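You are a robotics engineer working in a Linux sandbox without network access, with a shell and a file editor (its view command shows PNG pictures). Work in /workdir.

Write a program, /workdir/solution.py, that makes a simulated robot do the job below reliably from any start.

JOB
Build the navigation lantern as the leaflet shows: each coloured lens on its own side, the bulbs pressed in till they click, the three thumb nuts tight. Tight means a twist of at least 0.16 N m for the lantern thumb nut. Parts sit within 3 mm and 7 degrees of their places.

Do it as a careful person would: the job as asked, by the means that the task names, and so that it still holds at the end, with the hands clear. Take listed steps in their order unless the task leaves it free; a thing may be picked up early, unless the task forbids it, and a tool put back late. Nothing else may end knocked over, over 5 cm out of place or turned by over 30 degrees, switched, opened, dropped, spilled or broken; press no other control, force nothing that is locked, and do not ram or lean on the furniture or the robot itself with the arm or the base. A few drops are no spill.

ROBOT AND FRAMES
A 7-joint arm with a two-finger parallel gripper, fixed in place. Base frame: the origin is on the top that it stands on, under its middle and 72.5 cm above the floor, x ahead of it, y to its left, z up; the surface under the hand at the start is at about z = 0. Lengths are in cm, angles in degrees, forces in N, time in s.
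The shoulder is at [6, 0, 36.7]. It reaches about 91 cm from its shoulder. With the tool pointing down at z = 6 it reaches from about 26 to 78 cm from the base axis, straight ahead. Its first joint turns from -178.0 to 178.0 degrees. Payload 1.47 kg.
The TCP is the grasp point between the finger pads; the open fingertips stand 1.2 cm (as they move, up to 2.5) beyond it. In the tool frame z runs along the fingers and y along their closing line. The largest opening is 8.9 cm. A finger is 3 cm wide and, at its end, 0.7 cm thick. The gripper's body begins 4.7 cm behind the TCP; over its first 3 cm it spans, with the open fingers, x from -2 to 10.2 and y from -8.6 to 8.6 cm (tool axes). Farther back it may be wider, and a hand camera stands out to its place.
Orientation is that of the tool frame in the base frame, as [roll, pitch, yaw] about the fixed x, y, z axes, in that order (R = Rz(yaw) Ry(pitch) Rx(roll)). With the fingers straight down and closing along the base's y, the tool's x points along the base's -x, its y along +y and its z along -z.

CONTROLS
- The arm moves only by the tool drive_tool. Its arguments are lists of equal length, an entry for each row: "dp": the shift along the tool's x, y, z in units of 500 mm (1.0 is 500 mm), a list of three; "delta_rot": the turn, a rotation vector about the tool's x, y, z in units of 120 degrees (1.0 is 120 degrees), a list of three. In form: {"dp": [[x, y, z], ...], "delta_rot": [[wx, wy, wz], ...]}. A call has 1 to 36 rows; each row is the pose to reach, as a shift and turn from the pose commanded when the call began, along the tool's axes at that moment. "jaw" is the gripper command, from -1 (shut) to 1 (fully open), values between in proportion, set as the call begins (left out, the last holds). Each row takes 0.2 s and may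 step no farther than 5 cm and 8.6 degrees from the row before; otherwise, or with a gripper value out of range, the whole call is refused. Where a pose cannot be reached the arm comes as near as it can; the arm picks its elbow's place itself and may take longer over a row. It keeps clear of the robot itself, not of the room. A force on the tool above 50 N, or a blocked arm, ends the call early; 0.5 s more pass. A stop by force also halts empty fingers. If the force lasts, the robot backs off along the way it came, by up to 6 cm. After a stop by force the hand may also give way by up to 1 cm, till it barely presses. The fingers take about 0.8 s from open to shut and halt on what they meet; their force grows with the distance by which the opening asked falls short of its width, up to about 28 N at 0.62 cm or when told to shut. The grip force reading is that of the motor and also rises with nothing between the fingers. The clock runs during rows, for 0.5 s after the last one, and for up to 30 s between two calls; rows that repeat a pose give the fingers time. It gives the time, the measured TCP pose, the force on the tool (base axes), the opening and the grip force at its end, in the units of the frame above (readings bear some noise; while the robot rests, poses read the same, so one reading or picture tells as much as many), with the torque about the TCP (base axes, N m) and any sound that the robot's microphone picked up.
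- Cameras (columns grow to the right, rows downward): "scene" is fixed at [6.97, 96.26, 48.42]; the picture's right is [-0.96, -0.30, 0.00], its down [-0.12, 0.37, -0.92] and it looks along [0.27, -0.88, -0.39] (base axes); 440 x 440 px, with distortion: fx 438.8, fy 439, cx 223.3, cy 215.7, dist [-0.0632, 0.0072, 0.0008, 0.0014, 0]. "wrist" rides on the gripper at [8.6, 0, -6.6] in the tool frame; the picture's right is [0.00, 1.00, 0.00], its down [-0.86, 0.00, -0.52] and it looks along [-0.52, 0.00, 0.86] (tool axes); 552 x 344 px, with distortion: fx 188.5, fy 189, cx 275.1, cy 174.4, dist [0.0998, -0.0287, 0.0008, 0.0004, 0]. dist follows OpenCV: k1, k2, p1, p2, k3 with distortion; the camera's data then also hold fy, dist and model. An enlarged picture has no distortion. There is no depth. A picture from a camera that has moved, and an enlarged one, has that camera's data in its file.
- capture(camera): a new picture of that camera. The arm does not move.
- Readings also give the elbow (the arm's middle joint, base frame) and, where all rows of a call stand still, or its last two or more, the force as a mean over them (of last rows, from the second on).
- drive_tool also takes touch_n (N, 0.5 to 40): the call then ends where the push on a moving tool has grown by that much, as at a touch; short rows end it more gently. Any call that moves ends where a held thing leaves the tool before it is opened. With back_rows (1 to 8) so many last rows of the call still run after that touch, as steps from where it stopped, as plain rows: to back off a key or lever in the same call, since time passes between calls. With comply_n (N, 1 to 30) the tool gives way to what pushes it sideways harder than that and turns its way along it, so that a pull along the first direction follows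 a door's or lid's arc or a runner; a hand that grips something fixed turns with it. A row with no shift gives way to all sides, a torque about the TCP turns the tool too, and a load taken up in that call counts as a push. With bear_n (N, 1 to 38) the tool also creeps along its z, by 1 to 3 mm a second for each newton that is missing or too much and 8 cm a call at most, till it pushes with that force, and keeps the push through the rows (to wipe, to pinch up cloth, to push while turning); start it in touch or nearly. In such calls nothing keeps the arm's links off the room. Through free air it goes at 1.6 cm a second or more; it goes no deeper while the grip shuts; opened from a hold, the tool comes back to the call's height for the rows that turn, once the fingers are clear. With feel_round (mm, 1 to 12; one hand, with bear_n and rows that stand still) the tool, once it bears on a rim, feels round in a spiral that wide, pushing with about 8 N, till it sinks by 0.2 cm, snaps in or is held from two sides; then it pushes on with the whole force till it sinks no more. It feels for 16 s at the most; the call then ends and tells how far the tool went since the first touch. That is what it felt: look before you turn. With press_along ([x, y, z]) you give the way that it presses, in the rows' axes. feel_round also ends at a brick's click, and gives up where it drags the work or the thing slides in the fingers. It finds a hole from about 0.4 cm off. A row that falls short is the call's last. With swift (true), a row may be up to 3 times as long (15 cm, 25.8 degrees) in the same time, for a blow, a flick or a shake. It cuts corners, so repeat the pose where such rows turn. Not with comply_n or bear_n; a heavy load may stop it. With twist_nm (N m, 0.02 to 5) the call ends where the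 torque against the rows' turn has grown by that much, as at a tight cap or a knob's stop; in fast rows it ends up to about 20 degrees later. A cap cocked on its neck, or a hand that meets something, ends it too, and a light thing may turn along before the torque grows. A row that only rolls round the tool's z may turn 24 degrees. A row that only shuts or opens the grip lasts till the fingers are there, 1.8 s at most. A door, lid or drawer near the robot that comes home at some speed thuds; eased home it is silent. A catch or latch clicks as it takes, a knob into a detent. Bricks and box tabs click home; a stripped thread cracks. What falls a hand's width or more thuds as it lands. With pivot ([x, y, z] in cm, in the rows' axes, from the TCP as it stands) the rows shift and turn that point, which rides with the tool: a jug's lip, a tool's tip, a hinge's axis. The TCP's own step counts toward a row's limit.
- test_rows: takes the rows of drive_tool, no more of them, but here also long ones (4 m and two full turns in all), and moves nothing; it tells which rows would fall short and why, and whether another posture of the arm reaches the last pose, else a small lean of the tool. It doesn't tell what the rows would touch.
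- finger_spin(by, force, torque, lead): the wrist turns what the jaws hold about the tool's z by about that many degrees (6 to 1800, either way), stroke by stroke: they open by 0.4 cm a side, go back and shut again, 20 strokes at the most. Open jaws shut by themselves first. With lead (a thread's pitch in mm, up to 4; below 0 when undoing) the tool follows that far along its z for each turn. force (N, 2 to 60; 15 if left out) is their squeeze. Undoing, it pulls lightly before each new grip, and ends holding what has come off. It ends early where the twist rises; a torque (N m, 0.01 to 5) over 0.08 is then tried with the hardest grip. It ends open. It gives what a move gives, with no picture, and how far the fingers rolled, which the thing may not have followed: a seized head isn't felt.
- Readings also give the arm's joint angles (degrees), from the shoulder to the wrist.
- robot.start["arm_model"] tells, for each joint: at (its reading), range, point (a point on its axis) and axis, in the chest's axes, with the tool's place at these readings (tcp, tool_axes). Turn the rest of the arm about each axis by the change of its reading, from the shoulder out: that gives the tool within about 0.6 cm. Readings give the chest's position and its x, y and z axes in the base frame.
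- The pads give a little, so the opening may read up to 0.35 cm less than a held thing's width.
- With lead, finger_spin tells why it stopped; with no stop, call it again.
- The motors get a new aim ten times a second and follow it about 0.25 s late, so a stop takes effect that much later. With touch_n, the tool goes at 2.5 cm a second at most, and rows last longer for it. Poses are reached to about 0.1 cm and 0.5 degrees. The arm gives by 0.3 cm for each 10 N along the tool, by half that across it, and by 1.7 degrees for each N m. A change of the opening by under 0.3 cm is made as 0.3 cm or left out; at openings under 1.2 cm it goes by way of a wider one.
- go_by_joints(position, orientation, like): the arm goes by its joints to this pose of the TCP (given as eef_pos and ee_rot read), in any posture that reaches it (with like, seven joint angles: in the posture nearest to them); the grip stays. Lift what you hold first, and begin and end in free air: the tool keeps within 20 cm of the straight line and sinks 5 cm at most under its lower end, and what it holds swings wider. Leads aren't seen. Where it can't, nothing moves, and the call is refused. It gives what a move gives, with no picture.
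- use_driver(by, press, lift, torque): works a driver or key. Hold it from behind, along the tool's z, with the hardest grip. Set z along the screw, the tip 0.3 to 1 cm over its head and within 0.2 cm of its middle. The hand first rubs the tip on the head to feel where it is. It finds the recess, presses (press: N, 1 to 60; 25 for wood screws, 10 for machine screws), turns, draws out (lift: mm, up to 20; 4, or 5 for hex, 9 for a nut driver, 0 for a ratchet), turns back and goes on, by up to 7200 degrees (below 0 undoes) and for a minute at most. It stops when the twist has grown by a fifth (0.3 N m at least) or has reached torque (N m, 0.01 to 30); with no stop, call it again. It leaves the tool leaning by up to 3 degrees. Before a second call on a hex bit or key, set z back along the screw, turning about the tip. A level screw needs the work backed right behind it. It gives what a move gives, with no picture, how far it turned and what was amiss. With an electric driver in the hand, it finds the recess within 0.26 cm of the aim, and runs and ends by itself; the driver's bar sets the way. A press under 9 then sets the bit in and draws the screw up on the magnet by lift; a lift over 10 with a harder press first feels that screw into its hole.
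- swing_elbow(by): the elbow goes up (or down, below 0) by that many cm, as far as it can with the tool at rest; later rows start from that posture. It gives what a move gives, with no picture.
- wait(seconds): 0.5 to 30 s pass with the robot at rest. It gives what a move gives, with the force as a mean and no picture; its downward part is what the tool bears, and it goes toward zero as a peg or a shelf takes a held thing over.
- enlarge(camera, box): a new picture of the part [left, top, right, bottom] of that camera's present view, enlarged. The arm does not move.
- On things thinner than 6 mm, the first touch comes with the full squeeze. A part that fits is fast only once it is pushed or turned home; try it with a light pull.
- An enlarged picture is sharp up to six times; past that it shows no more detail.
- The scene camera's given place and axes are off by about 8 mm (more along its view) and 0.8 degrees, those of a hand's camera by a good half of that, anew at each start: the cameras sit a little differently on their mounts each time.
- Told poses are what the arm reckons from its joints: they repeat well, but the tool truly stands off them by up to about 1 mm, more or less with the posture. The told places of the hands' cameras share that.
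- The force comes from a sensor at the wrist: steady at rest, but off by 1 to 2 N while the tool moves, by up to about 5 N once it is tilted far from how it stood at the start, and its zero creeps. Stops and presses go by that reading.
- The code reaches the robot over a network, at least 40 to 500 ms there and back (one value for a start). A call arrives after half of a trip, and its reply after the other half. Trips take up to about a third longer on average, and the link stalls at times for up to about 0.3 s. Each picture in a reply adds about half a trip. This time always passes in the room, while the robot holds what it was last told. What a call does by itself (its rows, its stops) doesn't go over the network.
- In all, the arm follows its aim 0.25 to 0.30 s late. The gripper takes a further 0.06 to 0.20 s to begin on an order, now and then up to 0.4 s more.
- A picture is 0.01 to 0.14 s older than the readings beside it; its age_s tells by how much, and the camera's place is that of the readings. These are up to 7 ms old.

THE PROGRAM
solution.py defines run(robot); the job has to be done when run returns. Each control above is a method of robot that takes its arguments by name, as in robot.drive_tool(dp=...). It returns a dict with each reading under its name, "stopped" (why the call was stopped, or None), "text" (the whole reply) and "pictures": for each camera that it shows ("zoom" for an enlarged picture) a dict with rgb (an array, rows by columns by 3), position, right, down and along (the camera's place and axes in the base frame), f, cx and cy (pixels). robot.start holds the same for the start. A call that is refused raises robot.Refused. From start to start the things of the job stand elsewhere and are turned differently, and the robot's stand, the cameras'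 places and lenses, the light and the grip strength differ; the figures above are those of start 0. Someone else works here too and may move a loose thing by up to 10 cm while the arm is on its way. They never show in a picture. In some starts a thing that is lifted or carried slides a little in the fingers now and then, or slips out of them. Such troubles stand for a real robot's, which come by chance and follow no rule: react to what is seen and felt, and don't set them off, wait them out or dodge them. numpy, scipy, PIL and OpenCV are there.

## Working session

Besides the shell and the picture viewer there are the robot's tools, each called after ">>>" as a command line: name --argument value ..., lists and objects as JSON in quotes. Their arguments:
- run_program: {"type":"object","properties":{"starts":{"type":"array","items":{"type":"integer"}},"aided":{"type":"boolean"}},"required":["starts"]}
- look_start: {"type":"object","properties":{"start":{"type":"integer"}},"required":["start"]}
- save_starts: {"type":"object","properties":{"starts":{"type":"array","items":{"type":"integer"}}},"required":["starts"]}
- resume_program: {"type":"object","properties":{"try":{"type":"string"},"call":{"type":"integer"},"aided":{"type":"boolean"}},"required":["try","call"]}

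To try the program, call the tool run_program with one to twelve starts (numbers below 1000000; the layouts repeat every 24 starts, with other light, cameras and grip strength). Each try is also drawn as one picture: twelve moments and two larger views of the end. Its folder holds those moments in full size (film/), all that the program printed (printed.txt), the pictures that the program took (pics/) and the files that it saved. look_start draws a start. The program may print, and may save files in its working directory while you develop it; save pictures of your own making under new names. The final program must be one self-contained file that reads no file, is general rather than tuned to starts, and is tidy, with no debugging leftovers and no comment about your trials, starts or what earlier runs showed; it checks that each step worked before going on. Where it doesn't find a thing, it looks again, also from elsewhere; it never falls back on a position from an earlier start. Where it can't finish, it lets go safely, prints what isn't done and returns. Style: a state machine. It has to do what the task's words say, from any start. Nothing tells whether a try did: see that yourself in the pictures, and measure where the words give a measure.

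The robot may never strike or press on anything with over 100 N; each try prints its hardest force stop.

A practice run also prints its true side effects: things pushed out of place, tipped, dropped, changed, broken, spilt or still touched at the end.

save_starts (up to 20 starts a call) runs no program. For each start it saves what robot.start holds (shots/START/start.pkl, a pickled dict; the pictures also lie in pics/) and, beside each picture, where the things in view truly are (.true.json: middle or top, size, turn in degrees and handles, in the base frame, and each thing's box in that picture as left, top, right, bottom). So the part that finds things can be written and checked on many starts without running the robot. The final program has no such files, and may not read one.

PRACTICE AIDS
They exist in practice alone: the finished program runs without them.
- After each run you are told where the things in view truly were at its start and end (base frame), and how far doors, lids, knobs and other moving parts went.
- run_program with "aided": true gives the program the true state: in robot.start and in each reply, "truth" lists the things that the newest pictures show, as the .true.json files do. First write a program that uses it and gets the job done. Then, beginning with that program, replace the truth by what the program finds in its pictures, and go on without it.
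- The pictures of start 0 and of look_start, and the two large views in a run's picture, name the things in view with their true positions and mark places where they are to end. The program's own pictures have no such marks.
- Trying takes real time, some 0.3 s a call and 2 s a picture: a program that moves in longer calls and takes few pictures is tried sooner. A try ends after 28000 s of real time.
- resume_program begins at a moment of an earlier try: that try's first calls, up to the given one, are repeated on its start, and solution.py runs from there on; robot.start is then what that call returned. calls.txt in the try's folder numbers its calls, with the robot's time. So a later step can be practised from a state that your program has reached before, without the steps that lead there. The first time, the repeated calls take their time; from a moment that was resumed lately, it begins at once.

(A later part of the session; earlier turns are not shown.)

```bash
cd /workdir; cat src/l_build.py
```

```text
# -------------------------------------------------------------------------------------------------- state machine

class State(Enum):
    """Each state is handled by the builder's method of the same name, which gives the next state."""
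    SURVEY = 'survey'
    CHOOSE = 'choose'
    PICK = 'pick'
    CARRY = 'carry'
    SEAT = 'seat'
    PARK = 'park'
    CHECK = 'check'
    PRESS = 'press'
    RUN_DOWN = 'run_down'
    TIGHTEN = 'tighten'
    RECOVER = 'recover'
    DONE = 'done'


# Where to try next when a part does not go in. It is least certain along x, which is the camera's direction.
NUDGES = [np.eye(4)] + [rigid((sign * x, sign * y, 0), (0, 0, sign * turn)) for x, y, turn in (
    (0.1, 0, 0), (0.2, 0, 0), (0, 0.1, 0), (0, 0, 1), (0.32, 0, 0), (0, 0.2, 0), (0, 0, 2)) for sign in (1, -1)]
# How far a seated part's middle, and its farthest point, may seem to be off. A nut is only set on its rod at first.
TOLERANCES = {NUT: (0.8, 0.8), RED_LENS: (0.25, 0.42), GREEN_LENS: (0.25, 0.42), WHITE_LENS: (0.25, 0.42)}
TIGHTENING_TORQUE = 0.24
MOST_SETBACKS, MOST_STATES = 16, 160


class Builder:
    def __init__(self, robot):
        self.arm = Arm(robot)
        self.mover = Mover(self.arm, Camera(robot, self.arm), [])
        self.scout, self.hand = Scout(self.mover), Hand(self.mover)
        self.planner = Planner(self.mover, self.scout)
        self.seated, self.last_seen, self.tight = [], [], []
        self.thing = self.move = self.goals = self.goal = None
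        self.surveyed = False
        self.counts = Counter()

    def run(self):
        state = State.SURVEY
        state = DEBUG.resume(self) or state  # DEBUG
        try:
            while state is not State.DONE:
                DEBUG.say('==', state.name, len(self.seated))  # DEBUG
                DEBUG.watch()  # DEBUG
                if self.count('states') > MOST_STATES:
                    raise Stuck('a step makes no headway')
                try:
                    state = getattr(self, state.value)()
                except (Setback, self.arm.robot.Refused) as setback:
                    DEBUG.say('SETBACK', setback); DEBUG.checkpoint(self, 'setback')  # DEBUG
                    self.counts['misfits'] += state in (State.SEAT, State.CHECK)
                    if self.count('setbacks') > MOST_SETBACKS:
                        raise Stuck(setback) from None
                    state = State.RECOVER
            print('The lantern is built and its three nuts are tight.')
        except Stuck as reason:
            left = [step.shape.name for step in STEPS[len(self.seated):]] + ['tightening the nuts']
            print(f'Giving up: {reason}. Not done: {", ".join(left)}.')
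        self.leave()

    def count(self, event):
        """Counts an event within the present step."""
        self.counts[event] += 1
        return self.counts[event]

    @property
    def step(self):
        return STEPS[len(self.seated)]

    def seats(self):
        return seat_goals(self.step, self.scout.all(self.step.carrier)[0])

    def loose(self, shape):
        return [thing for thing in self.scout.all(shape) if thing not in self.seated]

    def survey(self):
        self.scout.survey()
        self.surveyed = True
        return State.CHOOSE

    def choose(self):
        """Finds a part for the next step, and a way to pick it up."""
        DEBUG.checkpoint(self, 'choose')  # DEBUG
        if len(self.seated) == len(STEPS) and DEBUG.EARLY: return State.DONE  # DEBUG
        if len(self.seated) == len(STEPS):
            return State.RUN_DOWN
        shape = self.step.shape
        if not self.loose(shape):
            self.scout.hunt(shape, self.last_seen[-1:])
        parts = sorted(self.loose(shape), key=lambda thing: (thing is not self.thing, thing.tilt > 20,
                                                             awkwardness(thing.middle)))
        for self.thing in parts:
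            if not self.scout.inspect(self.thing):
                self.last_seen.append(self.thing.middle)
                raise Setback(f'the {shape.name} has gone from its place')
            self.goals = self.seats()
            self.goal = min(self.goals.poses, key=lambda pose: unlikeness(shape, pose, self.thing.pose))
            if self.verdict(self.thing.pose) is not State.CHOOSE:
                return State.CHECK
            self.move = self.planner.plan(self.thing, self.goals)
            if self.move:
                return State.PICK
        for self.thing in parts:
            self.move = self.planner.shifting(self.thing, self.goals)
            if self.move:
                return State.PICK
        raise Setback(f'no way to grasp the {shape.name}')

    def pick(self):
        if self.count('picks') > 12:
            raise Stuck(f'the {self.thing.shape.name} was picked up many times in vain')
        self.counts['tries'] = self.counts['slides'] = 0
        self.planner.shunned.append(self.thing.pose @ self.move.grasp)
        self.hand.pick(self.thing, self.move)
        self.planner.shunned.pop()
        return State.CARRY

    def carry(self):
        """Takes the held part over its seat if the grasp allows, else over a place to set it down."""
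        if self.knows_grasp():
            self.count('doubts')
            self.hand.measure()
            self.counts['doubts'] = 0
        self.take_over(self.places())
        return State.SEAT if self.goals.carrier else State.PARK

    def places(self):
        """Where the held part may go, best first."""
        if self.knows_grasp():
            if self.counts['tries'] < len(NUDGES):
                yield self.seats()
            if self.counts['tries'] < 2 * len(NUDGES):
                yield self.planner.standing(self.thing)
        if self.move.goal[2, 3] < FLOOR_TOP - 0.3 and self.thing.shape is not SCREEN:
            yield ranked([self.move.goal])
        yield self.planner.lying(self.thing)
        yield self.any_place()

    def any_place(self):
        return self.planner.parking(self.thing, headings(self.arm.pose @ self.mover.held.pose))

    def take_over(self, choices):
        """Takes the held part over the best goal of the first choice that has one in reach."""
        held = self.mover.held
        for self.goals in choices:
            self.goal = self.planner.placing(inv(held.pose), held.grip, self.goals, self.mover.obstacles(), -0.13)[1]
            if self.goal is not None:
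                return self.mover.travel(shift(z=self.goals.rise) @ self.goal @ inv(held.pose))
        raise Setback(f'no place for the {self.thing.shape.name}')

    def knows_grasp(self):
        return not self.move.grip.play and self.counts['doubts'] < 2

    def has_slid(self):
        """Whether the part has slid in the fingers, so that its way must be planned anew."""
        return self.knows_grasp() and self.hand.measure() and self.count('slides') < 4

    def sight(self):
        """The shift of the seat as it is seen from here."""
        carrier = self.goals.carrier
        shape = CUP_RINGS if carrier.shape is PARTS_BOARD else SOCKETS if len(self.seated) < 9 else carrier.shape
        picture = self.mover.camera.shoot(apply(carrier.pose, shape.edges[:, :3].mean(0)), 5 if shape is SOCKETS else 11)
        obstacles = Obstacles([thing for thing in self.mover.things if thing is not carrier])
        pose = fit(shape, carrier.pose, [picture], (0.15, 0.15, 0.01, 0, 0, 0.3), 0.2, obstacles=obstacles)
        score = support(shape, pose, [picture], obstacles)
        DEBUG.note('sight', shape, pose, [picture], score, (pose - carrier.pose)[:3, 3], turn_of(pose @ inv(carrier.pose)))  # DEBUG
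        if score < 0.15 and len(self.seated) < 3:
            raise Setback('the sockets are not where they were')
        return np.eye(4) if shape is BASE or score < 0.45 else pose @ inv(carrier.pose)

    def seat(self):
        """Lines the held part up with its seat by sight, and feels it in."""
        shape, entry, home, hand = self.thing.shape, self.goals.entry, self.goals.home, self.hand
        for height in (entry + 0.7, entry + 0.4):
            if self.has_slid():
                return State.CARRY
            goal = self.sight() @ self.goal
            frame = rigid(goal[:3, 3]) @ spin(bearing(self.arm.aim[:3, 1]) + 90)
            goal = frame @ NUDGES[self.counts['tries'] % len(NUDGES)] @ inv(frame) @ goal
            if hand.lower(goal, height, 4) > height + 0.25:
                self.planner.shunned.append(self.arm.aim)
                self.counts['tries'] += len(NUDGES) // 2 + 1
                raise Setback(f'the {shape.name} met something over its seat')
        if shape is BULB:
            height = hand.lower(goal, -0.3, 22)
            if 'snap' not in self.arm.text and height < home:
                height = hand.lower(goal, -0.5, 36)
        else:
            height = hand.lower(goal, max(entry - 0.8, -0.15), 3)
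            if height < entry - 0.2:
                height = hand.lower(goal, -0.15, 3 if shape in (NUT, SCREEN) else 7)
        if height > home:
            hand.withdraw(entry + 0.7 - height)
            return State.SEAT if self.count('tries') % len(NUDGES) else State.CARRY
        hand.release(APPROACH)
        self.thing.pose = self.goal
        return State.CHOOSE if self.goals.carrier.shape is PARTS_BOARD else State.CHECK

    def park(self):
        """Sets the held part down on a board, to grasp it anew."""
        if self.has_slid():
            return State.CARRY
        self.hand.lower(self.goal, -0.3 if self.goal[2, 3] < 1 else 0.0, 3)
        self.hand.release(APPROACH)
        self.counts['doubts'] = 0
        return State.CHOOSE

    def verdict(self, pose):
        """What a part in that pose calls for: CHECK if it sits in its seat, PRESS if it stands in it, else CHOOSE."""
        shape = self.thing.shape
        off = apply(pose, shape.middle) - apply(self.goal, shape.middle)
        if shape is BULB and norm(off[:2]) < 0.35 and 0.25 < off[2] < 1.3:
            return State.PRESS
        middle, farthest = TOLERANCES.get(shape, (0.25, 0.3))
        return State.CHECK if norm(off) < middle and unlikeness(shape, pose, self.goal) < farthest else State.CHOOSE

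    def check(self):
        """Looks whether the part sits in its seat: from where the hand is, and in doubt from two sides."""
        thing, shape = self.thing, self.thing.shape
        picture, obstacles = self.hand.picture_of(shape, self.goal), self.mover.obstacles(thing)
        pose = fit(shape, self.goal, [picture], (0.1, 0.1, 0.2, 2, 2, 2), 0.25, obstacles=obstacles)
        score = support(shape, pose, [picture], obstacles)
        DEBUG.note('check', shape, pose, [picture], score, (pose - self.goal)[:3, 3], unlikeness(shape, pose, self.goal))  # DEBUG
        if score < 0.5 or unlikeness(shape, pose, self.goal) > 0.2 or shape is DECK:
            thing.pose = self.goal
            if not self.scout.inspect(thing, trust=0.05 * (shape not in (DECK, NUT))):
                self.last_seen.append(thing.middle)
                raise Setback(f'the {shape.name} is not in its seat')
            pose = thing.pose
        if self.verdict(pose) is State.PRESS:
            return State.PRESS
        if self.verdict(pose) is State.CHOOSE:
            raise Setback(f'the {shape.name} does not sit right')
        thing.pose = pose if shape in (DECK, NUT) else self.goal
        self.seated.append(thing)
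        self.counts.clear()
        self.planner.shunned.clear()
        return State.CHOOSE

    def press(self):
        """Presses a bulb that stands in its socket home with the fingertips."""
        if self.count('presses') > 3:
            raise Stuck('a bulb does not click home')
        grip = Grip(None, None, 0.0, 0.0)
        grasp = shift(z=BULB.cloud[:, 2].max() + tip_reach(0)) @ DOWN
        goal = self.planner.placing(grasp, grip, self.seats(), self.mover.obstacles(self.thing))[1]
        if goal is None:
            raise Setback('no way to press the bulb')
        self.arm.jaw(0)
        self.mover.travel(shift(z=3) @ goal @ grasp)
        self.arm.drive([shift(z=-0.8) @ goal @ grasp], step=0.4, touch_n=38)
        self.hand.withdraw(APPROACH)
        return State.CHECK

    def turn_nut(self, nut, angle):
        """Screws a nut on by about that angle or till it is tight: how far it turned, and whether it is tight."""
        grip = NUT.grips[0]
        nut.pose = rigid(nut.pose[:3, 3])
        self.hand.reach_for(nut, self.planner.screwing(nut, grip), grip)
        turned, tight = 0.0, False
        while turned < angle - 20 and not tight:
            rolled, tight = self.arm.screw(min(angle - turned, 1000), TIGHTENING_TORQUE)
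            DEBUG.say('screwed', rolled, tight, self.arm.pose[:3, 3])  # DEBUG
            if rolled < 5 and not tight:
                raise Setback('the fingers did not turn the nut')
            turned += rolled
        nut.pose = shift(z=-THREAD_PITCH * turned / 360) @ nut.pose
        self.hand.withdraw(APPROACH)
        return turned, tight

    def run_down(self):
        """Runs the nuts down till just over the top, which one nut alone would tip."""
        for nut in self.scout.all(NUT):
            if not self.scout.inspect(nut):
                raise Stuck('a nut has left its rod')
            play = nut.middle[2] - NUT.middle[2] - NUT_SEAT
            if play > 0.2:
                self.turn_nut(nut, (play - 0.08) / THREAD_PITCH * 360)
                return State.RUN_DOWN
        return State.TIGHTEN

    def tighten(self):
        """Tightens the nuts in turn, till none of the three turns any more."""
        nuts = self.scout.all(NUT)
        turns = self.count('turns')
        if turns > 24:
            raise Stuck('the nuts do not come tight')
        turned, tight = self.turn_nut(nuts[turns % 3], 360)
        self.tight = self.tight + [turned] if tight and turned < 30 else [turned] * tight
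        return State.DONE if len(self.tight) == 3 else State.TIGHTEN

    def recover(self):
        """Takes the hand up, and goes on with what it holds or starts the step anew."""
        self.arm.rest()
        if self.mover.held and not self.hand.holds():
            self.thing.pose = self.arm.pose @ self.mover.held.pose
            self.last_seen.append(self.thing.middle)
            self.mover.things.remove(self.thing)
            self.mover.held = None
        if self.arm.aim[2, 3] < 22:
            self.hand.withdraw(APPROACH)
        if self.counts['misfits'] > (2 if self.seated else 0):
            self.counts['misfits'] = 0
            self.scout.follow(self.scout.all(BASE)[0], self.seated)
        return State.CARRY if self.mover.held else State.CHOOSE if self.surveyed else State.SURVEY

    def leave(self):
        """Sets down whatever is still held, and takes the hand clear."""
        if self.hand.holds():
            with contextlib.suppress(Setback):
                self.take_over([self.any_place()])
            self.arm.drive([shift(z=-self.arm.aim[2, 3]) @ self.arm.aim], step=0.5, touch_n=3)
            self.hand.release(APPROACH)
        self.hand.withdraw(6)


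def run(robot):
    Builder(robot).run()
```

```bash
cd /workdir; cat src/i_plan.py src/j_steps.py src/k_hand.py
```

```text
# -------------------------------------------------------------------------------------------------------- planning

APPROACH = 4.5
MOST_LEAN = 62.0

# Goals: poses for a part and their costs, how far the tool may lean there, and from how high it must come down.
# Where the part fits into something, that is the carrier: they meet at the entry's height over the goal, and the
# part is in once it is lower than home.
Goals = namedtuple('Goals', 'poses costs lean rise carrier entry home', defaults=(MOST_LEAN, APPROACH, None, 0, 0))
# A move: a grasp (the tool's pose in the part's frame), the grip that it takes, and the goal.
Move = namedtuple('Move', 'grasp grip goal')


def jaw_room(grip):
    """The opening with which the fingers come to a grip and leave it."""
    return float(np.clip(grip.width + 0.85, 1.3, FULL_OPENING))


def squeeze(grip):
    """The opening to ask for: short enough of the width for the full force."""
    return max(grip.width - grip.play - 1.0, 0.0)


def headings(pose):
    """The pose's turn, facing every way."""
    return [spin(heading) @ rigid(turn=turn_of(pose)) for heading in range(0, 360, 30)]


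def leaning(poses):
    return angle_between(poses[..., :3, 2], -UP)


def rough_grips(thing):
    """Level grips from all sides on a part as it lies, whatever its faces."""
    to_own, closings = inv(thing.pose), polar(1, np.arange(0, 180, 10))
    along = closings @ (thing.cloud - thing.middle).T
    points, widths = thing.middle + closings * (along.max(1) + along.min(1))[:, None] / 2, np.ptp(along, axis=1)
    depth = min(0.55, np.ptp(thing.cloud[:, 2]) / 2 - 0.12)
    return [Grip(apply(to_own, point), to_own[:3, :3] @ closing, width, depth, width / 4, width - widths.min() + 0.1)
            for point, closing, width in zip(points, closings, widths) if width < 7.5]


def all_grasps(grips):
    """Grasps, their grips' numbers and their costs: each grip, leaning any way, anywhere on the pads."""
    leans = np.array([pitch(lean) for lean in range(0, 360, 10)])
    spots = list(itertools.product((0, 0.55, -0.55, 1.05, -1.05), (1, 0.7, 0.35)))
    grasps, numbers, costs = [], [], []
    for (number, grip), sign in itertools.product(enumerate(grips), (1, -1)):
        along = unit(grip.closing * grip.closing[2] - UP) if abs(grip.closing[2]) < 0.99 else unit(np.cross((0, 1, 0), grip.closing))
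        frame = shift(*grip.point)
        frame[:3, :3] = np.column_stack([np.cross(sign * grip.closing, along), sign * grip.closing, along])
        for side, share in spots:
            grasps.append(frame @ leans @ shift(side, 0, share * grip.depth - tip_reach(grip.width)))
            numbers += [number] * len(leans)
            costs += [grip.cost + 0.5 * abs(side) + 2 * (1 - share)] * len(leans)
    return np.concatenate(grasps), np.array(numbers), np.array(costs)


class Planner:
    """Chooses how to grasp a part and where to take it."""

    def __init__(self, mover, scout):
        self.mover, self.chain, self.scout = mover, mover.chain, scout
        self.shunned = []

    def plan(self, thing, seats):
        """A move to a seat; else to where the part stands and can go on; else to where it can be stood up."""
        return (self.pair(thing, seats) or self.by_way_of(thing, self.standing(thing), seats) or
                self.by_way_of(thing, self.lying(thing), seats, self.standing(thing)))

    def shifting(self, thing, seats):
        """A move that takes a part out of an awkward place by any grip, if need be brushing what is beside it."""
        if thing.shape is SCREEN:
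            places, grips = self.parking(thing, headings(SCREEN.rests[1])), None
        else:
            places, grips = self.parking(thing, headings(thing.pose)), rough_grips(thing)
        return (self.by_way_of(thing, places, seats, self.standing(thing), grips=grips) or
                self.pair(thing, places, grips) or self.pair(thing, places, grips, least=-0.4))

    def by_way_of(self, thing, places, *onward, grips=None):
        """The best move to one of the places from which a further move leads to one of the onward goals."""
        for _ in range(6):
            move = self.pair(thing, places, grips)
            if not move or any(self.pair(Thing(thing.shape, move.goal), goals, instead_of=thing) for goals in onward):
                return move
            keep = [unlikeness(thing.shape, pose, move.goal) > 0.8 * thing.shape.radius for pose in places.poses]
            places = places._replace(poses=places.poses[keep], costs=places.costs[keep])
        return None

    def screwing(self, nut, grip):
        """The upright grasp on a nut that leaves the wrist most room to turn either way."""
        grasps = np.array([shift(z=grip.point[2] - grip.depth + tip_reach(grip.width)) @ spin(heading) @ DOWN
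                           for heading in range(0, 360, 15)])
        obstacles = self.mover.obstacles(nut, *self.scout.all(BASE))
        joints, strain = self.reach(nut.pose @ grasps, APPROACH)
        costs = strain + [self.crowding(obstacles, pose, at, grip.width, jaw_room(grip), 0)
                          for pose, at in zip(nut.pose @ grasps, joints)]
        costs = np.max([np.roll(costs, k) for k in range(-4, 5)], 0)
        if np.isinf(costs.min()):
            raise Setback('no way to turn a nut')
        return grasps[np.argmin(costs + abs(joints[:, 6] - self.mover.arm.joints[6]) / 500)]

    def standing(self, thing):
        """Places where the part can stand upright: for a screen, the free holders."""
        if thing.shape is not SCREEN:
            return self.parking(thing, [spin(heading) for heading in range(0, 360, 20)])
        board = self.scout.all(PARTS_BOARD)[0]
        poses = [board.pose @ shift(x, y, BOARD_TOP) @ spin(90) @ alike for x, y in self.vacant(HOLDERS, thing)
                 for alike in SCREEN.alike]
        return ranked(poses)._replace(carrier=board, entry=1.3, home=1.0)

    def lying(self, thing):
        """Places where the part can lie on its side: for a screen, across free cups, which bare its edges."""
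        if thing.shape is not SCREEN:
            return self.parking(thing, [turn for rest in thing.shape.rests[1:2] for turn in headings(rest)])
        board = self.scout.all(PARTS_BOARD)[0]
        return ranked([SCREEN.lying(turn, apply(board.pose, (x, y, CUP_TOP))) @ alike
                       for x, y in self.vacant(CUPS, thing) for turn in headings(SCREEN.rests[1])
                       for alike in SCREEN.alike[:2]])

    def vacant(self, berths, thing):
        """The berths on the parts board that no other part is near, and that this one is not in already."""
        board = self.scout.all(PARTS_BOARD)[0]
        taken = [(apply(inv(board.pose), other.middle)[:2], 3 if other is not thing else 0.5 * (not self.mover.held))
                 for other in self.scout.all(*STOCK)]
        return [berth for berth in berths if all(norm(berth - spot) >= apart for spot, apart in taken)]

    def parking(self, thing, turns):
        """Free places on the boards where the part can be set down in one of these turns."""
        shape, boards = thing.shape, self.scout.all(PARTS_BOARD) + self.scout.all(LENS_BOARD)
        if not turns:
            return ranked([])
        obstacles, inside = self.mover.obstacles(thing), 12.5 - min(shape.radius, 4.5)
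        spots = np.concatenate([apply(board.pose, block((-inside, inside), (-inside, inside), (BOARD_TOP,) * 2, 2.0))
                                for board in boards])
        poses = [shape.lying(turn, 0 * UP) for turn in turns]
        clouds = np.array([apply(pose, shape.cloud[::len(shape.cloud) // 40]) for pose in poses])
        rooms = obstacles.tree.query(spots[:, None, None] + clouds, distance_upper_bound=7)[0].min(2, initial=7)
        costs = np.where(rooms > 0.8, awkwardness(spots)[:, None] - rooms / 4, np.inf)
        chosen = likeliest([(-costs[i].min(), spot) for i, spot in enumerate(spots) if np.isfinite(costs[i]).any()], 5, 5)
        options = [(rigid(spot + drop * UP) @ pose, cost + 3 * drop) for spot in chosen
                   for pose, cost in zip(poses, costs[norm(spots - spot, axis=1).argmin()] - costs.min())
                   for drop in ((0, 0.45) if shape is NUT else (0,)) if np.isfinite(cost)]
        return Goals(np.reshape([pose for pose, _ in options], (-1, 4, 4)), np.array([cost for _, cost in options]))

    def pair(self, thing, goals, grips=None, instead_of=None, least=0.0):
        """The best move that picks the part up and takes it to one of the goals, if there is one."""
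        grips = thing.shape.grips if grips is None else grips
        if not (len(goals.poses) and grips):
            return None
        grasps, numbers, costs = all_grasps(grips)
        picks = thing.pose @ grasps
        end_leans = np.degrees(np.arccos(np.clip(-grasps[:, :3, 2] @ goals.poses[:, 2, :3].T, -1, 1))).min(1)
        costs = costs + (leaning(picks) / 40) ** 2 + (end_leans / 40) ** 2 + 3 * abs(picks[:, 2, 1])
        chosen = np.flatnonzero((leaning(picks) < MOST_LEAN) & (end_leans < goals.lean) & (abs(picks[:, 2, 1]) < 0.7))
        if not len(chosen):
            return None
        joints, strain = self.reach(picks[chosen], APPROACH)
        others = self.mover.obstacles(thing, instead_of)
        around = Obstacles(others.things + [thing])
        lowest, best, tries = np.inf, None, 0
        for k in np.argsort(costs[chosen] + strain):
            grasp, grip, cost = grasps[chosen[k]], grips[numbers[chosen[k]]], costs[chosen[k]] + strain[k]
            if cost >= lowest or tries > (40 if best else 400):
                break
            opening = jaw_room(grip)
            cost += self.crowding(around, picks[chosen[k]], joints[k], opening - 0.1, opening, APPROACH, least)
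            if cost < lowest:
                tries += 1
                extra, goal = self.placing(grasp, grip, goals, others)
                if cost + extra < lowest:
                    lowest, best = cost + extra, Move(grasp, grip, goal)
        return best

    def placing(self, grasp, grip, goals, obstacles, least=0.0):
        """The goal that is best reached with this grasp, leaving at least so much room, and its cost."""
        ends = goals.poses @ grasp
        chosen = np.flatnonzero(leaning(ends) < goals.lean)
        lowest, best = np.inf, None
        if len(chosen):
            joints, strain = self.reach(ends[chosen], goals.rise)
            costs = goals.costs[chosen] + strain
            for k in np.argsort(costs)[:30]:
                if costs[k] >= lowest:
                    break
                cost = costs[k] + self.crowding(obstacles, ends[chosen[k]], joints[k], grip.width, jaw_room(grip),
                                                goals.rise, least)
                if cost < lowest and goals.carrier:
                    cost += 2 * self.blindness(obstacles, ends[chosen[k]], goals.entry)
                if cost < lowest:
                    lowest, best = cost, goals.poses[chosen[k]]
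        return lowest, best

    def blindness(self, obstacles, pose, entry):
        """The share of the space at the fingertips that is hidden from the camera just before the part goes in."""
        pose = shift(z=entry + 0.6) @ pose
        spots = apply(pose, [(0, y, z) for y in (-0.7, 0, 0.7) for z in (1.5, 3)])
        return obstacles.hides(spots, apply(pose, self.mover.camera.mount[:3, 3])).mean()

    def reach(self, poses, rise):
        """The joints for the poses, and the strain there or above them; more of it near poses that have failed."""
        joints, strain = self.chain.postures(np.concatenate([poses, lifted(poses, rise)]))
        strain = strain.reshape(2, -1).max(0)
        for failed in self.shunned:
            turns = angle_between(poses[:, :3, :3].transpose(0, 2, 1), failed[:3, :3].T).max(1)
            strain += 2 * (norm(poses[:, :3, 3] - failed[:3, 3], axis=1) < 2.5) * np.clip(1 - turns / 25, 0, 1)
        return joints[:len(poses)], strain

    def crowding(self, obstacles, pose, joints, narrow, wide, rise, least=0.0):
        """A cost for how near the hand comes to anything on its way down to the pose: infinite if it touches."""
        room = 0.4
        for height in [0, 0.7] + list(np.arange(1.5, rise + 0.7, 1.5)):
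            room = min(room, obstacles.hand_room(lifted(pose, height), narrow, wide, 0.4))
            if room < least:
                return np.inf
        return 2.5 * (0.4 - room) if obstacles.link_room(self.chain, joints) > 0.5 else np.inf


def ranked(poses):
    """Goals for these poses, the handier the better."""
    poses = np.reshape(poses, (-1, 4, 4))
    return Goals(poses, awkwardness(poses[:, :3, 3]))


def awkwardness(points):
    """How far the points are from the middle of the arm's reach."""
    return abs(norm(points[..., :2] - [6, 0], axis=-1) - 42) / 20


# -------------------------------------------------------------------------------------------------------- leaflet

# A step: the part, what carries it, its seat on that, and the entry, home and lean of its goals.
Step = namedtuple('Step', 'shape carrier seat entry home lean')

STEPS = [
    *[Step(BULB, BASE, rigid(polar(SOCKET_RADIUS, angle, FLOOR_TOP + 0.05)), 1.15, 0.8, 21)
      for angle in (PORT, STERN, STARBOARD)],
    *[Step(SCREEN, BASE, spin(angle) @ shift(SCREEN_RADIUS, 0, FLOOR_TOP), 1.6, 0.35, 36) for angle in RODS],
    *[Step(lens, BASE, spin(angle) @ shift(z=FLOOR_TOP), 0.6, 0.35, 36)
      for lens, angle in ((GREEN_LENS, STARBOARD), (WHITE_LENS, STERN), (RED_LENS, PORT))],
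    Step(DECK, BASE, shift(z=DECK_SEAT), ROD_TOP - DECK_SEAT, 6.0, 36),
    Step(BULB, DECK, shift(z=0.6), 1.3, 0.9, 21),
    Step(ROUND_LENS, DECK, shift(z=0.5), 0.4, 0.22, 36),
    Step(TOP, BASE, shift(z=TOP_SEAT), ROD_TOP - TOP_SEAT, 1.0, 36),
    *[Step(NUT, BASE, rigid(polar(ROD_RADIUS, angle, 14.0)), 1.0, 0.8, 16) for angle in RODS]]


def seat_goals(step, carrier):
    """All the poses in which a step's part sits right in its seat."""
    seat = carrier.pose @ step.seat
    turns = [spin(angle) for angle in range(0, 360, 15)] if step.shape.round else [np.eye(4)]
    poses = np.array([seat @ turn @ alike for turn in turns for alike in step.shape.alike])
    return Goals(poses, np.zeros(len(poses)), step.lean, ROD_TOP + 1.5 - seat[2, 3], carrier, step.entry, step.home)


# ----------------------------------------------------------------------------------------------------------- hand

IN_HAND, BY_THE_WALL = (0.1, 0.1, 0.15, 1, 3, 1), (0.05, 0.06, 0.05, 0.6, 0.7, 0.7)
SLIDES = [rigid((x, 0, z), (0, lean, 0)) for x in (0, -0.4, 0.4) for z in (0, -0.4, 0.4, 0.8)
          for lean in (0, -12, 12, -25, 25)]


class Hand:
    """Takes parts up and puts them down."""

    def __init__(self, mover):
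        self.mover, self.arm, self.camera = mover, mover.arm, mover.camera

    def picture_of(self, shape, pose):
        return self.camera.shoot(apply(pose, shape.middle), 1.15 * shape.radius + 1.2)

    def reach_for(self, thing, grasp, grip):
        """Brings the open fingers down round a part, after a last look at it."""
        self.arm.jaw(jaw_room(grip))
        self.mover.travel(lifted(thing.pose @ grasp, APPROACH))
        picture, obstacles = self.picture_of(thing.shape, thing.pose), self.mover.obstacles(thing)
        pose = fit(thing.shape, thing.pose, [picture], (0.2, 0.2, 0.03, 0.3, 0.3, 0.5), 0.25, obstacles=obstacles)
        score, moved = support(thing.shape, pose, [picture], obstacles), unlikeness(thing.shape, pose, thing.pose)
        DEBUG.note('last look', thing.shape, pose, [picture], score, (pose - thing.pose)[:3, 3])  # DEBUG
        if score < 0.35 or moved > 0.4:
            raise Setback(f'the {thing.shape.name} is not where it was')
        thing.pose = pose
        self.arm.drive([lifted(pose @ grasp, APPROACH - 0.5), pose @ grasp], touch_n=5)
        if gap(self.arm.aim, pose @ grasp)[0] > 0.25:
            raise Setback(f'the fingers did not get down to the {thing.shape.name}')
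        if grip.depth == SHALLOW:
            self.arm.drive([lifted(self.arm.aim, -0.5)], step=0.12, touch_n=2)
            self.arm.drive([lifted(self.arm.aim, 0.12)])

    def pick(self, thing, move):
        self.reach_for(thing, move.grasp, move.grip)
        self.arm.jaw(squeeze(move.grip))
        taken = inv(self.arm.aim) @ thing.pose
        self.mover.held = Held(thing, taken, move.grip, taken)
        DEBUG.say('closed', self.arm.opening, move.grip.width, 'lean', leaning(self.arm.aim))  # DEBUG
        self.feel()
        if not self.arm.drive([lifted(self.arm.aim, APPROACH)], step=1.5):
            raise Setback(f'the {thing.shape.name} did not come up')

    def holds(self):
        return bool(self.mover.held) and self.arm.opening > squeeze(self.mover.held.grip) + 0.13

    def feel(self):
        if not self.holds():
            raise Setback(f'the {self.mover.held.thing.shape.name} is not in the fingers')

    def measure(self):
        """Fits the held part's pose in the fingers to a picture, and tells if it has slid."""
        self.feel()
        thing, _, grip, taken = self.mover.held
        shape, obstacles = thing.shape, self.mover.obstacles()
        picture = self.picture_of(shape, self.arm.pose @ taken)
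        tool = self.arm.pose
        if obstacles.hides(apply(tool @ taken, shape.cloud[::9]), picture.eye).mean() > 0.25:
            return False
        pads = tool @ shift(z=tip_reach(grip.width) - grip.depth)
        own = inv(pads) @ tool @ taken
        edge_on = grip.width < 1
        poses = [fit(shape, tool @ taken, [picture], BY_THE_WALL if edge_on else IN_HAND, 0.2, pads)]
        poses += [fit(shape, pads @ slide @ own, [picture], IN_HAND, 0.2, pads)
                  for slide in (SLIDES[:1] if shape is SCREEN and edge_on else SLIDES)]
        scores = [support(shape, pose, [picture], obstacles) - 0.1 * min(1, unlikeness(shape, pose, tool @ taken))
                  for pose in poses]
        best = int(np.argmax(scores)) if max(scores) > scores[0] + 0.05 else 0
        DEBUG.note('in hand', shape, poses[best], [picture], scores[0], max(scores), best, (inv(pads) @ poses[best] @ inv(own))[:3, 3], turn_of(inv(pads) @ poses[best] @ inv(own)))  # DEBUG
        if scores[best] < 0.3:
            raise Setback(f'the {shape.name} cannot be made out in the fingers')
        thing.pose, seen = poses[best], inv(tool) @ poses[best]
        slid = unlikeness(shape, seen, taken) > 0.3
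        self.mover.held = Held(thing, seen, grip, seen if slid else taken)
        return slid

    def lower(self, goal, height, force):
        """Takes the held part to so high over the goal, or till it touches; tells how high over the goal it is."""
        held = self.mover.held
        self.arm.drive([shift(z=height) @ goal @ inv(held.pose)], step=0.5, touch_n=force)
        self.feel()
        held.thing.pose = self.arm.pose @ held.pose
        DEBUG.say('lower to', height, 'with', force, 'at', held.thing.pose[2, 3] - goal[2, 3], self.arm.force)  # DEBUG
        return held.thing.pose[2, 3] - goal[2, 3]

    def release(self, rise):
        """Opens the fingers and takes them up and away."""
        self.arm.jaw(max(jaw_room(self.mover.held.grip), self.arm.opening + 0.85))
        self.mover.held = None
        self.withdraw(rise)

    def withdraw(self, rise):
        self.arm.drive([lifted(self.arm.aim, rise)], step=2)
```

```bash
cd /workdir; cat src/h_scout.py src/d_world.py
```

```text
# ---------------------------------------------------------------------------------------------------------- scout

STOCK = {DECK: 1, TOP: 1, RED_LENS: 1, GREEN_LENS: 1, BULB: 4, NUT: 3, ROUND_LENS: 1, WHITE_LENS: 1, SCREEN: 3}
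CALIBRATION_VIEWS = [(32, 0, (20, 0)), (20, 25, (32, 0)), (22, 30, (0, 30)), (44, 30, (30, 0)), (22, 30, (0, -30)),
                     (19, 10, (15, 0)), (26, 42, (20, 0))]
ANYWAY = (1, 1, 1, 10, 10, 10)
LEVEL = (1, 1, 0.03, 0, 0, 5)
SNUG = (0.04, 0.04, 0.04, 0.5, 0.5, 0.5)


class Scout:
    """Finds the things, and keeps their poses up to date."""

    def __init__(self, mover):
        self.mover, self.arm, self.camera, self.things = mover, mover.arm, mover.camera, mover.things
        self.surveys = self.searches = 0

    def all(self, *shapes):
        return [thing for thing in self.things if thing.shape in shapes]

    def missing(self):
        return [shape for shape, count in STOCK.items() if len(self.all(shape)) < count]

    def overview(self, azimuths):
        """Wide pictures from high above the table."""
        pictures = []
        for azimuth in azimuths:
            pose = self.mover.perch(azimuth)
            if not self.arm.settle(pose, self.arm.chain.postures(pose)[0][0]):
                self.mover.travel(pose)
            pictures.append(self.camera.shoot(apply(pose @ self.camera.mount, 40 * UP), 100))
        return pictures

    def survey(self):
        """Finds the leaflet and the base, calibrates the camera, then finds both boards and looks them over."""
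        self.arm.drive([shift(z=max(0.0, 40 - self.arm.aim[2, 3])) @ self.arm.aim])
        self.things.clear()
        aside = (0, 12, -12, 6, -6)[self.surveys % 5]
        self.surveys += 1
        pictures, further = self.overview(np.array([-50, 0, 50]) + aside), np.array([90, 25, -25, -90]) + aside
        for shape in (LEAFLET, BASE, LENS_BOARD, LENS_BOARD):
            while not self.find_scenery(shape, pictures):
                if len(pictures) > len(further):
                    raise Setback('no sight of the ' + shape.name)
                pictures += self.overview(further)
            if shape is BASE:
                self.calibrate(self.things[-1])
        parts, lenses = self.tell_boards_apart(pictures)
        self.find_scenery(BRUSH, pictures)
        for thing in self.all(LEAFLET):
            thing.pose = fit(thing.shape, thing.pose, pictures, LEVEL, 1.0)
        self.search(lenses.middle, [TOP, RED_LENS, GREEN_LENS, ROUND_LENS, WHITE_LENS])
        self.search(parts.middle, [DECK, BULB, NUT, SCREEN])

    def find_scenery(self, shape, pictures):
        """Looks for a large thing that stands on the table, and tells if it was there."""
        found = [locate(shape, spot, [picture] + [other for other in pictures if other is not picture], None)
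                 for picture in pictures for spot in likeliest(patches(shape, picture, self.things), 2)]
        found = [(score, pose) for score, pose in found
                 if score and all(gap(pose, other.pose)[0] > 10 for other in self.things)]
        score, pose = max(found, key=lambda item: item[0], default=(0, None))
        DEBUG.note('scenery', shape, pose, pictures, score)  # DEBUG
        if score > (0.45 if shape is LENS_BOARD else 0.35):
            self.things.append(Thing(shape, pose))
            return True
        return False

    def tell_boards_apart(self, pictures):
        """The parts board, which is the one with the cups, and the lens board, which faces the same way."""
        options = [(board, board.pose @ spin(angle)) for board in self.all(LENS_BOARD) for angle in (0, 180)]
        scores = [support(CUP_RINGS, fit(CUP_RINGS, pose, pictures, (0.3, 0.3, 0.03, 0, 0, 1), 0.3), pictures)
                  for _, pose in options]
        DEBUG.say('cups', *scores)  # DEBUG
        if max(scores) < sorted(scores)[-2] + 0.12:
            raise Setback('no sight of the cups on the parts board')
        parts, pose = options[np.argmax(scores)]
        parts.shape, parts.pose = PARTS_BOARD, pose
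        lenses = self.all(LENS_BOARD)[0]
        if parts.pose[:3, 0] @ lenses.pose[:3, 0] < 0:
            lenses.pose = lenses.pose @ spin(180)
        return parts, lenses

    def calibrate(self, base):
        """Fits the camera's place on the hand, with the base's pose, to varied views of the sockets."""
        pictures = []
        for distance, slant, sight in CALIBRATION_VIEWS:
            point = apply(base.pose, SOCKET_TOP * UP)
            self.mover.look_from(point, distance, slant, sight, [seen.eye for seen in pictures[-2:]], [base])
            if not pictures:
                base.pose = locate(BASE, point, [self.camera.shoot(point, 13)], None)[1]
            pictures.append(self.camera.shoot(point, 5))
        for reach in (0.8, 0.3, 0.1):
            base.pose = fit(SOCKETS, shift(z=-base.pose[2, 3]) @ base.pose, pictures, (2, 2, 0.05, 0, 0, 5), reach,
                            camera_slack=(0.5, 0.5, 0.5, 0.7, 0.7, 0.7))
        scores = [support(SOCKETS, base.pose, [picture]) for picture in pictures]
        DEBUG.note('calibrated', SOCKETS, base.pose, pictures, *scores, self.camera.correction)  # DEBUG
        if sorted(scores)[1] < 0.5:
            self.camera.correction = np.eye(4)
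            raise Setback('the views of the base do not agree')

    def search(self, point, shapes, slant=0.0):
        """Looks over the table around the point for missing parts of these shapes."""
        self.mover.look_from(point, 38, slant, ignoring=self.things)
        tiles = [self.camera.shoot(point + [x, y, 1], 14) for x in (-12, 12) for y in (-12, 12)]
        for board in self.all(PARTS_BOARD, LENS_BOARD):
            if norm(board.middle - point) < 12:
                board.pose = fit(board.shape, board.pose, tiles, LEVEL, 1.0)
        if not self.all(BRUSH):
            self.find_scenery(BRUSH, tiles)
        doubtful = []
        for shape in [shape for shape in STOCK if shape in shapes]:
            known = [thing for thing in self.things if thing.shape not in (PARTS_BOARD, LENS_BOARD)]
            spots = self.berths(shape) + likeliest([patch for tile in tiles for patch in patches(shape, tile, known)], 7)
            for spot in spots:
                if (shape in self.missing() and any(tile.shows(spot) for tile in tiles)
                        and all(norm((other.middle - spot)[:2]) > 1.4 for other in self.all(shape))):
                    score, thing = self.examine(shape, spot)
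                    if score > 0.75:
                        self.admit(thing)
                    elif score > 0.5:
                        doubtful.append((score, thing))
        for _, thing in sorted(doubtful, key=lambda item: -item[0]):
            if thing.shape in self.missing() and self.admit(thing):
                self.confirm(thing)

    def berths(self, shape):
        """The spots on the parts board that are made for the shape."""
        spots = {BULB: CUPS, SCREEN: HOLDERS}.get(shape, [])
        return [apply(self.all(PARTS_BOARD)[0].pose, (x, y, BOARD_TOP + shape.middle[2])) for x, y in spots]

    def examine(self, shape, spot):
        """How well an enlarged picture shows a thing of that shape at the spot, and that thing."""
        picture = self.camera.shoot(spot, 1.3 * shape.radius + 1.5)
        score, pose = locate(shape, spot, [picture], self.mover.obstacles())
        DEBUG.note('examine', shape, pose, [picture], score)  # DEBUG
        return score, score and Thing(shape, shape.standard(pose))

    def admit(self, thing):
        """Adds a thing, unless another is known to be in its place."""
        free = all(norm(other.middle - thing.middle) > 1.2 for other in self.things if not other.shape.slab)
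        if free:
            self.things.append(thing)
        return free

    def confirm(self, thing):
        """Keeps a doubtful find only if a close look bears it out."""
        try:
            return self.inspect(thing, 0.6)
        except Setback:
            self.things.remove(thing)
            return False

    def hunt(self, shape, last_seen):
        """Looks for a missing part: where one was last seen, then all over the table, from ever other sides."""
        boards, lantern = self.all(PARTS_BOARD, LENS_BOARD), self.all(BASE)[0].middle
        points = [board.middle for board in boards[::1 if shape in (DECK, BULB, NUT, SCREEN) else -1]] + [lantern]
        points += [apply(board.pose, (x, y, 0)) for board in boards for x in (16, -16) for y in (-20, 20)]
        count = len(self.all(shape))
        for point in last_seen + points:
            self.searches += 1
            with contextlib.suppress(Setback):
                self.search(point * [1, 1, 0], [other for other in self.missing() if other is not SCREEN] + [shape],
                            (25, 0, 35)[self.searches % 3])
                if len(self.all(shape)) == count and norm((point - lantern)[:2]) < 9:
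                    self.search_lantern(shape, lantern)
            if len(self.all(shape)) > count:
                return
        raise Setback('no sight of a ' + shape.name)

    def search_lantern(self, shape, lantern):
        """Looks for a part that has fallen on or into the lantern, at any height where two views agree on it."""
        pictures = self.views(lantern, 11, (5, 30), self.things, 28)
        found = [(min(a[0], b[0]) - 0.1 * norm(a[1] - b[1]), a[1]) for height in np.arange(1.5, 17, 0.75)
                 for a, b in itertools.product(*[patches(shape, picture, [], height) for picture in pictures])
                 if norm(a[1] - b[1]) < 0.5 + 0.2 * shape.radius and norm((a[1] - lantern)[:2]) < 11]
        found = [locate(shape, spot, pictures, None) for spot in likeliest(found, 14)]
        for score, pose in sorted(found, key=lambda item: -item[0]):
            DEBUG.note('on lantern', shape, pose, pictures, score)  # DEBUG
            if score > 0.35 and all(unlikeness(shape, pose, other.pose) > 1.5 for other in self.all(shape)):
                self.things.append(Thing(shape, pose))
                if self.confirm(self.things[-1]):
                    return

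    def follow(self, base, riders):
        """Looks whether the base has been moved, and if so moves it in the mind, with the parts that ride on it."""
        point = base.pose[:3, 3]
        pictures = self.views(point, 22, (0, 25), self.things, 36)
        known = support(PLATE, fit(PLATE, base.pose, pictures, SNUG, 0.1), pictures)
        score, pose = locate(PLATE, point, pictures, None, 11)
        DEBUG.note('follow', PLATE, pose, pictures, score, known)  # DEBUG
        if score > max(known + 0.1, 0.4):
            pose = min((pose, pose @ spin(180)), key=lambda other: gap(other, base.pose)[1])
            change = shift(z=-pose[2, 3]) @ pose @ inv(base.pose)
            for thing in [base] + riders:
                thing.pose = change @ thing.pose

    def views(self, point, radius, slants, ignoring, distance=25):
        """Close pictures of a place from different sides."""
        pictures = []
        sight = (0, 0) if self.mover.held else (20, 0)
        for slant in slants:
            self.mover.look_from(point, distance, slant, sight, [picture.eye for picture in pictures], ignoring)
            pictures.append(self.camera.shoot(point, radius))
        return pictures

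    def inspect(self, thing, enough=0.45, trust=0.0):
        """Measures a part from two sides; forgets it if it is not there.

        With trust, another pose than the known one must be borne out better by so much.
        """
        shape = thing.shape
        pictures = self.views(thing.middle, 1.2 * shape.radius + 1.5, (15, 30), [thing])
        obstacles = self.mover.obstacles(thing)
        poses = [locate(shape, thing.middle, pictures, obstacles)[1], thing.pose]
        poses = [fit(shape, pose, pictures, ANYWAY, 0.15, obstacles=obstacles) for pose in poses if pose is not None]
        poses += [fit(shape, thing.pose, pictures, SNUG, 0.08, obstacles=obstacles)] if trust else []
        scores = np.array([min(support(shape, pose, [picture], obstacles) for picture in pictures) for pose in poses])
        scores[-1] += trust
        scores[[obstacles.swallows(apply(pose, shape.cloud)) for pose in poses]] = 0
        score, pose = scores.max(), poses[scores.argmax()]
        DEBUG.note('inspect', shape, pose, pictures, score, scores)  # DEBUG
        if score < enough:
            self.things.remove(thing)
            return False
        thing.pose = shape.standard(turned_by_holes(shape, pose, pictures) if shape in (DECK, TOP) else pose)
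        return True


def likeliest(found, count, apart=1.2):
    """The spots of the weightiest patches, but none twice."""
    spots = []
    for _, spot in sorted(found, key=lambda patch: -patch[0]):
        if len(spots) < count and all(norm(spot - other) > apart for other in spots):
            spots.append(spot)
    return spots


def turned_by_holes(shape, pose, pictures):
    """The pose of a disc with its holes where the pictures show them."""
    holes = Shape('holes', [shape.cloud], [shape.edges[(shape.edges[:, 2] == 0.5) & (shape.edges[:, 12] > 0)]],
                  shape.paint)
    poses = [pose for _, pose in scan(holes, [pose @ spin(angle) for angle in range(360)], pictures[0], 0.15, 0)[:30:3]]
    poses = [fit(holes, pose, pictures, (0, 0, 0, 0, 0, 3), 0.2, frame=pose) for pose in poses]
    pose = max(poses, key=lambda pose: support(holes, pose, pictures))
    DEBUG.note('holes', shape, pose, pictures, support(holes, pose, pictures))  # DEBUG
    return fit(shape, pose, pictures, ANYWAY, 0.08)


# ---------------------------------------------------------------------------------------------------------- world

class Thing:
    def __init__(self, shape, pose):
        self.shape, self.pose = shape, pose

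    @property
    def middle(self):
        return apply(self.pose, self.shape.middle)

    @property
    def cloud(self):
        return apply(self.pose, self.shape.cloud)

    @property
    def tilt(self):
        return angle_between(self.pose[:3, 2], UP)


WORKSPACE = np.array([[-25, -95, 0], [90, 95, 50]])
STAND = np.concatenate([block((10, 13.8), (-12.7, 23.7), (5.5, 10.6), 0.6),
                        block((-14, 10), (-12.7, 23.7), (5.5, 10.6), 1.1), tube(6, 6, 10, 40, at=(6, 0), spacing=1.2)])


class Obstacles:
    """The things, and the robot's stand, as something to keep clear of and to look past."""

    def __init__(self, things):
        self.things = things
        self.slabs = [(inv(thing.pose), thing.shape.slab) for thing in things if thing.shape.slab]
        self.cloud = np.concatenate([STAND] + [thing.cloud for thing in things])
        self.tree = cKDTree(self.cloud)

    def floor(self, points):
        """The height of the table, board or plate under the points."""
        height = np.zeros(points.shape[:-1])
        for to_slab, (length, width, top) in self.slabs:
            height[(abs(apply(to_slab, points)[..., :2]) < [length, width]).all(-1)] = top
        return height

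    def distance(self, points, limit=5.0):
        """How far each point is from everything, up to the limit."""
        return np.minimum(np.minimum(self.tree.query(points, distance_upper_bound=limit)[0], limit),
                          points[..., 2] - self.floor(points))

    def swallows(self, points):
        """Whether more of the points lie under the table, board or plate than an error would explain."""
        return (points[:, 2] < self.floor(points) - 0.4).mean() > 0.15

    def hand_room(self, pose, narrow, wide, limit=3.0):
        """The hand's clearance beyond its margins, up to the limit."""
        low, high, margin = hand_boxes(narrow, wide)
        corners = apply(pose, np.where(CORNERS, high[:, None], low[:, None]))
        room = ((corners[..., 2] - self.floor(corners)).min(1) - margin).min()
        if room < -0.3:
            return room
        points = apply(inv(pose), self.cloud)
        points = points[((points > low.min(0) - limit) & (points < high.max(0) + limit)).all(1)]
        if len(points):
            outside = np.maximum(low[:, None] - points, points - high[:, None])
            distance = norm(np.maximum(outside, 0), axis=2) + np.minimum(outside.max(2), 0)
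            room = min(room, (distance.min(1) - margin).min())
        return min(room, limit)

    def link_room(self, chain, joints):
        """The clearance of the forearm and the wrist, which keep off the robot by themselves."""
        elbow, wrist = chain.forward(joints[None])[1][0, [3, 5]]
        points = wrist + np.outer((0, 0.15, 0.3, 0.5), elbow - wrist)
        return norm(self.cloud[len(STAND)::7, None] - points, axis=2).min(initial=wrist[2]) - 6

    def hides(self, points, eye):
        """Which of the points cannot be seen from the eye."""
        rays = points[:, None] + unit(eye - points)[:, None] * np.arange(0.7, 18, 0.4)[:, None]
        return np.isfinite(self.tree.query(rays, distance_upper_bound=0.32)[0]).any(1)


CORNERS = np.array(list(itertools.product((False, True), repeat=3)))
```

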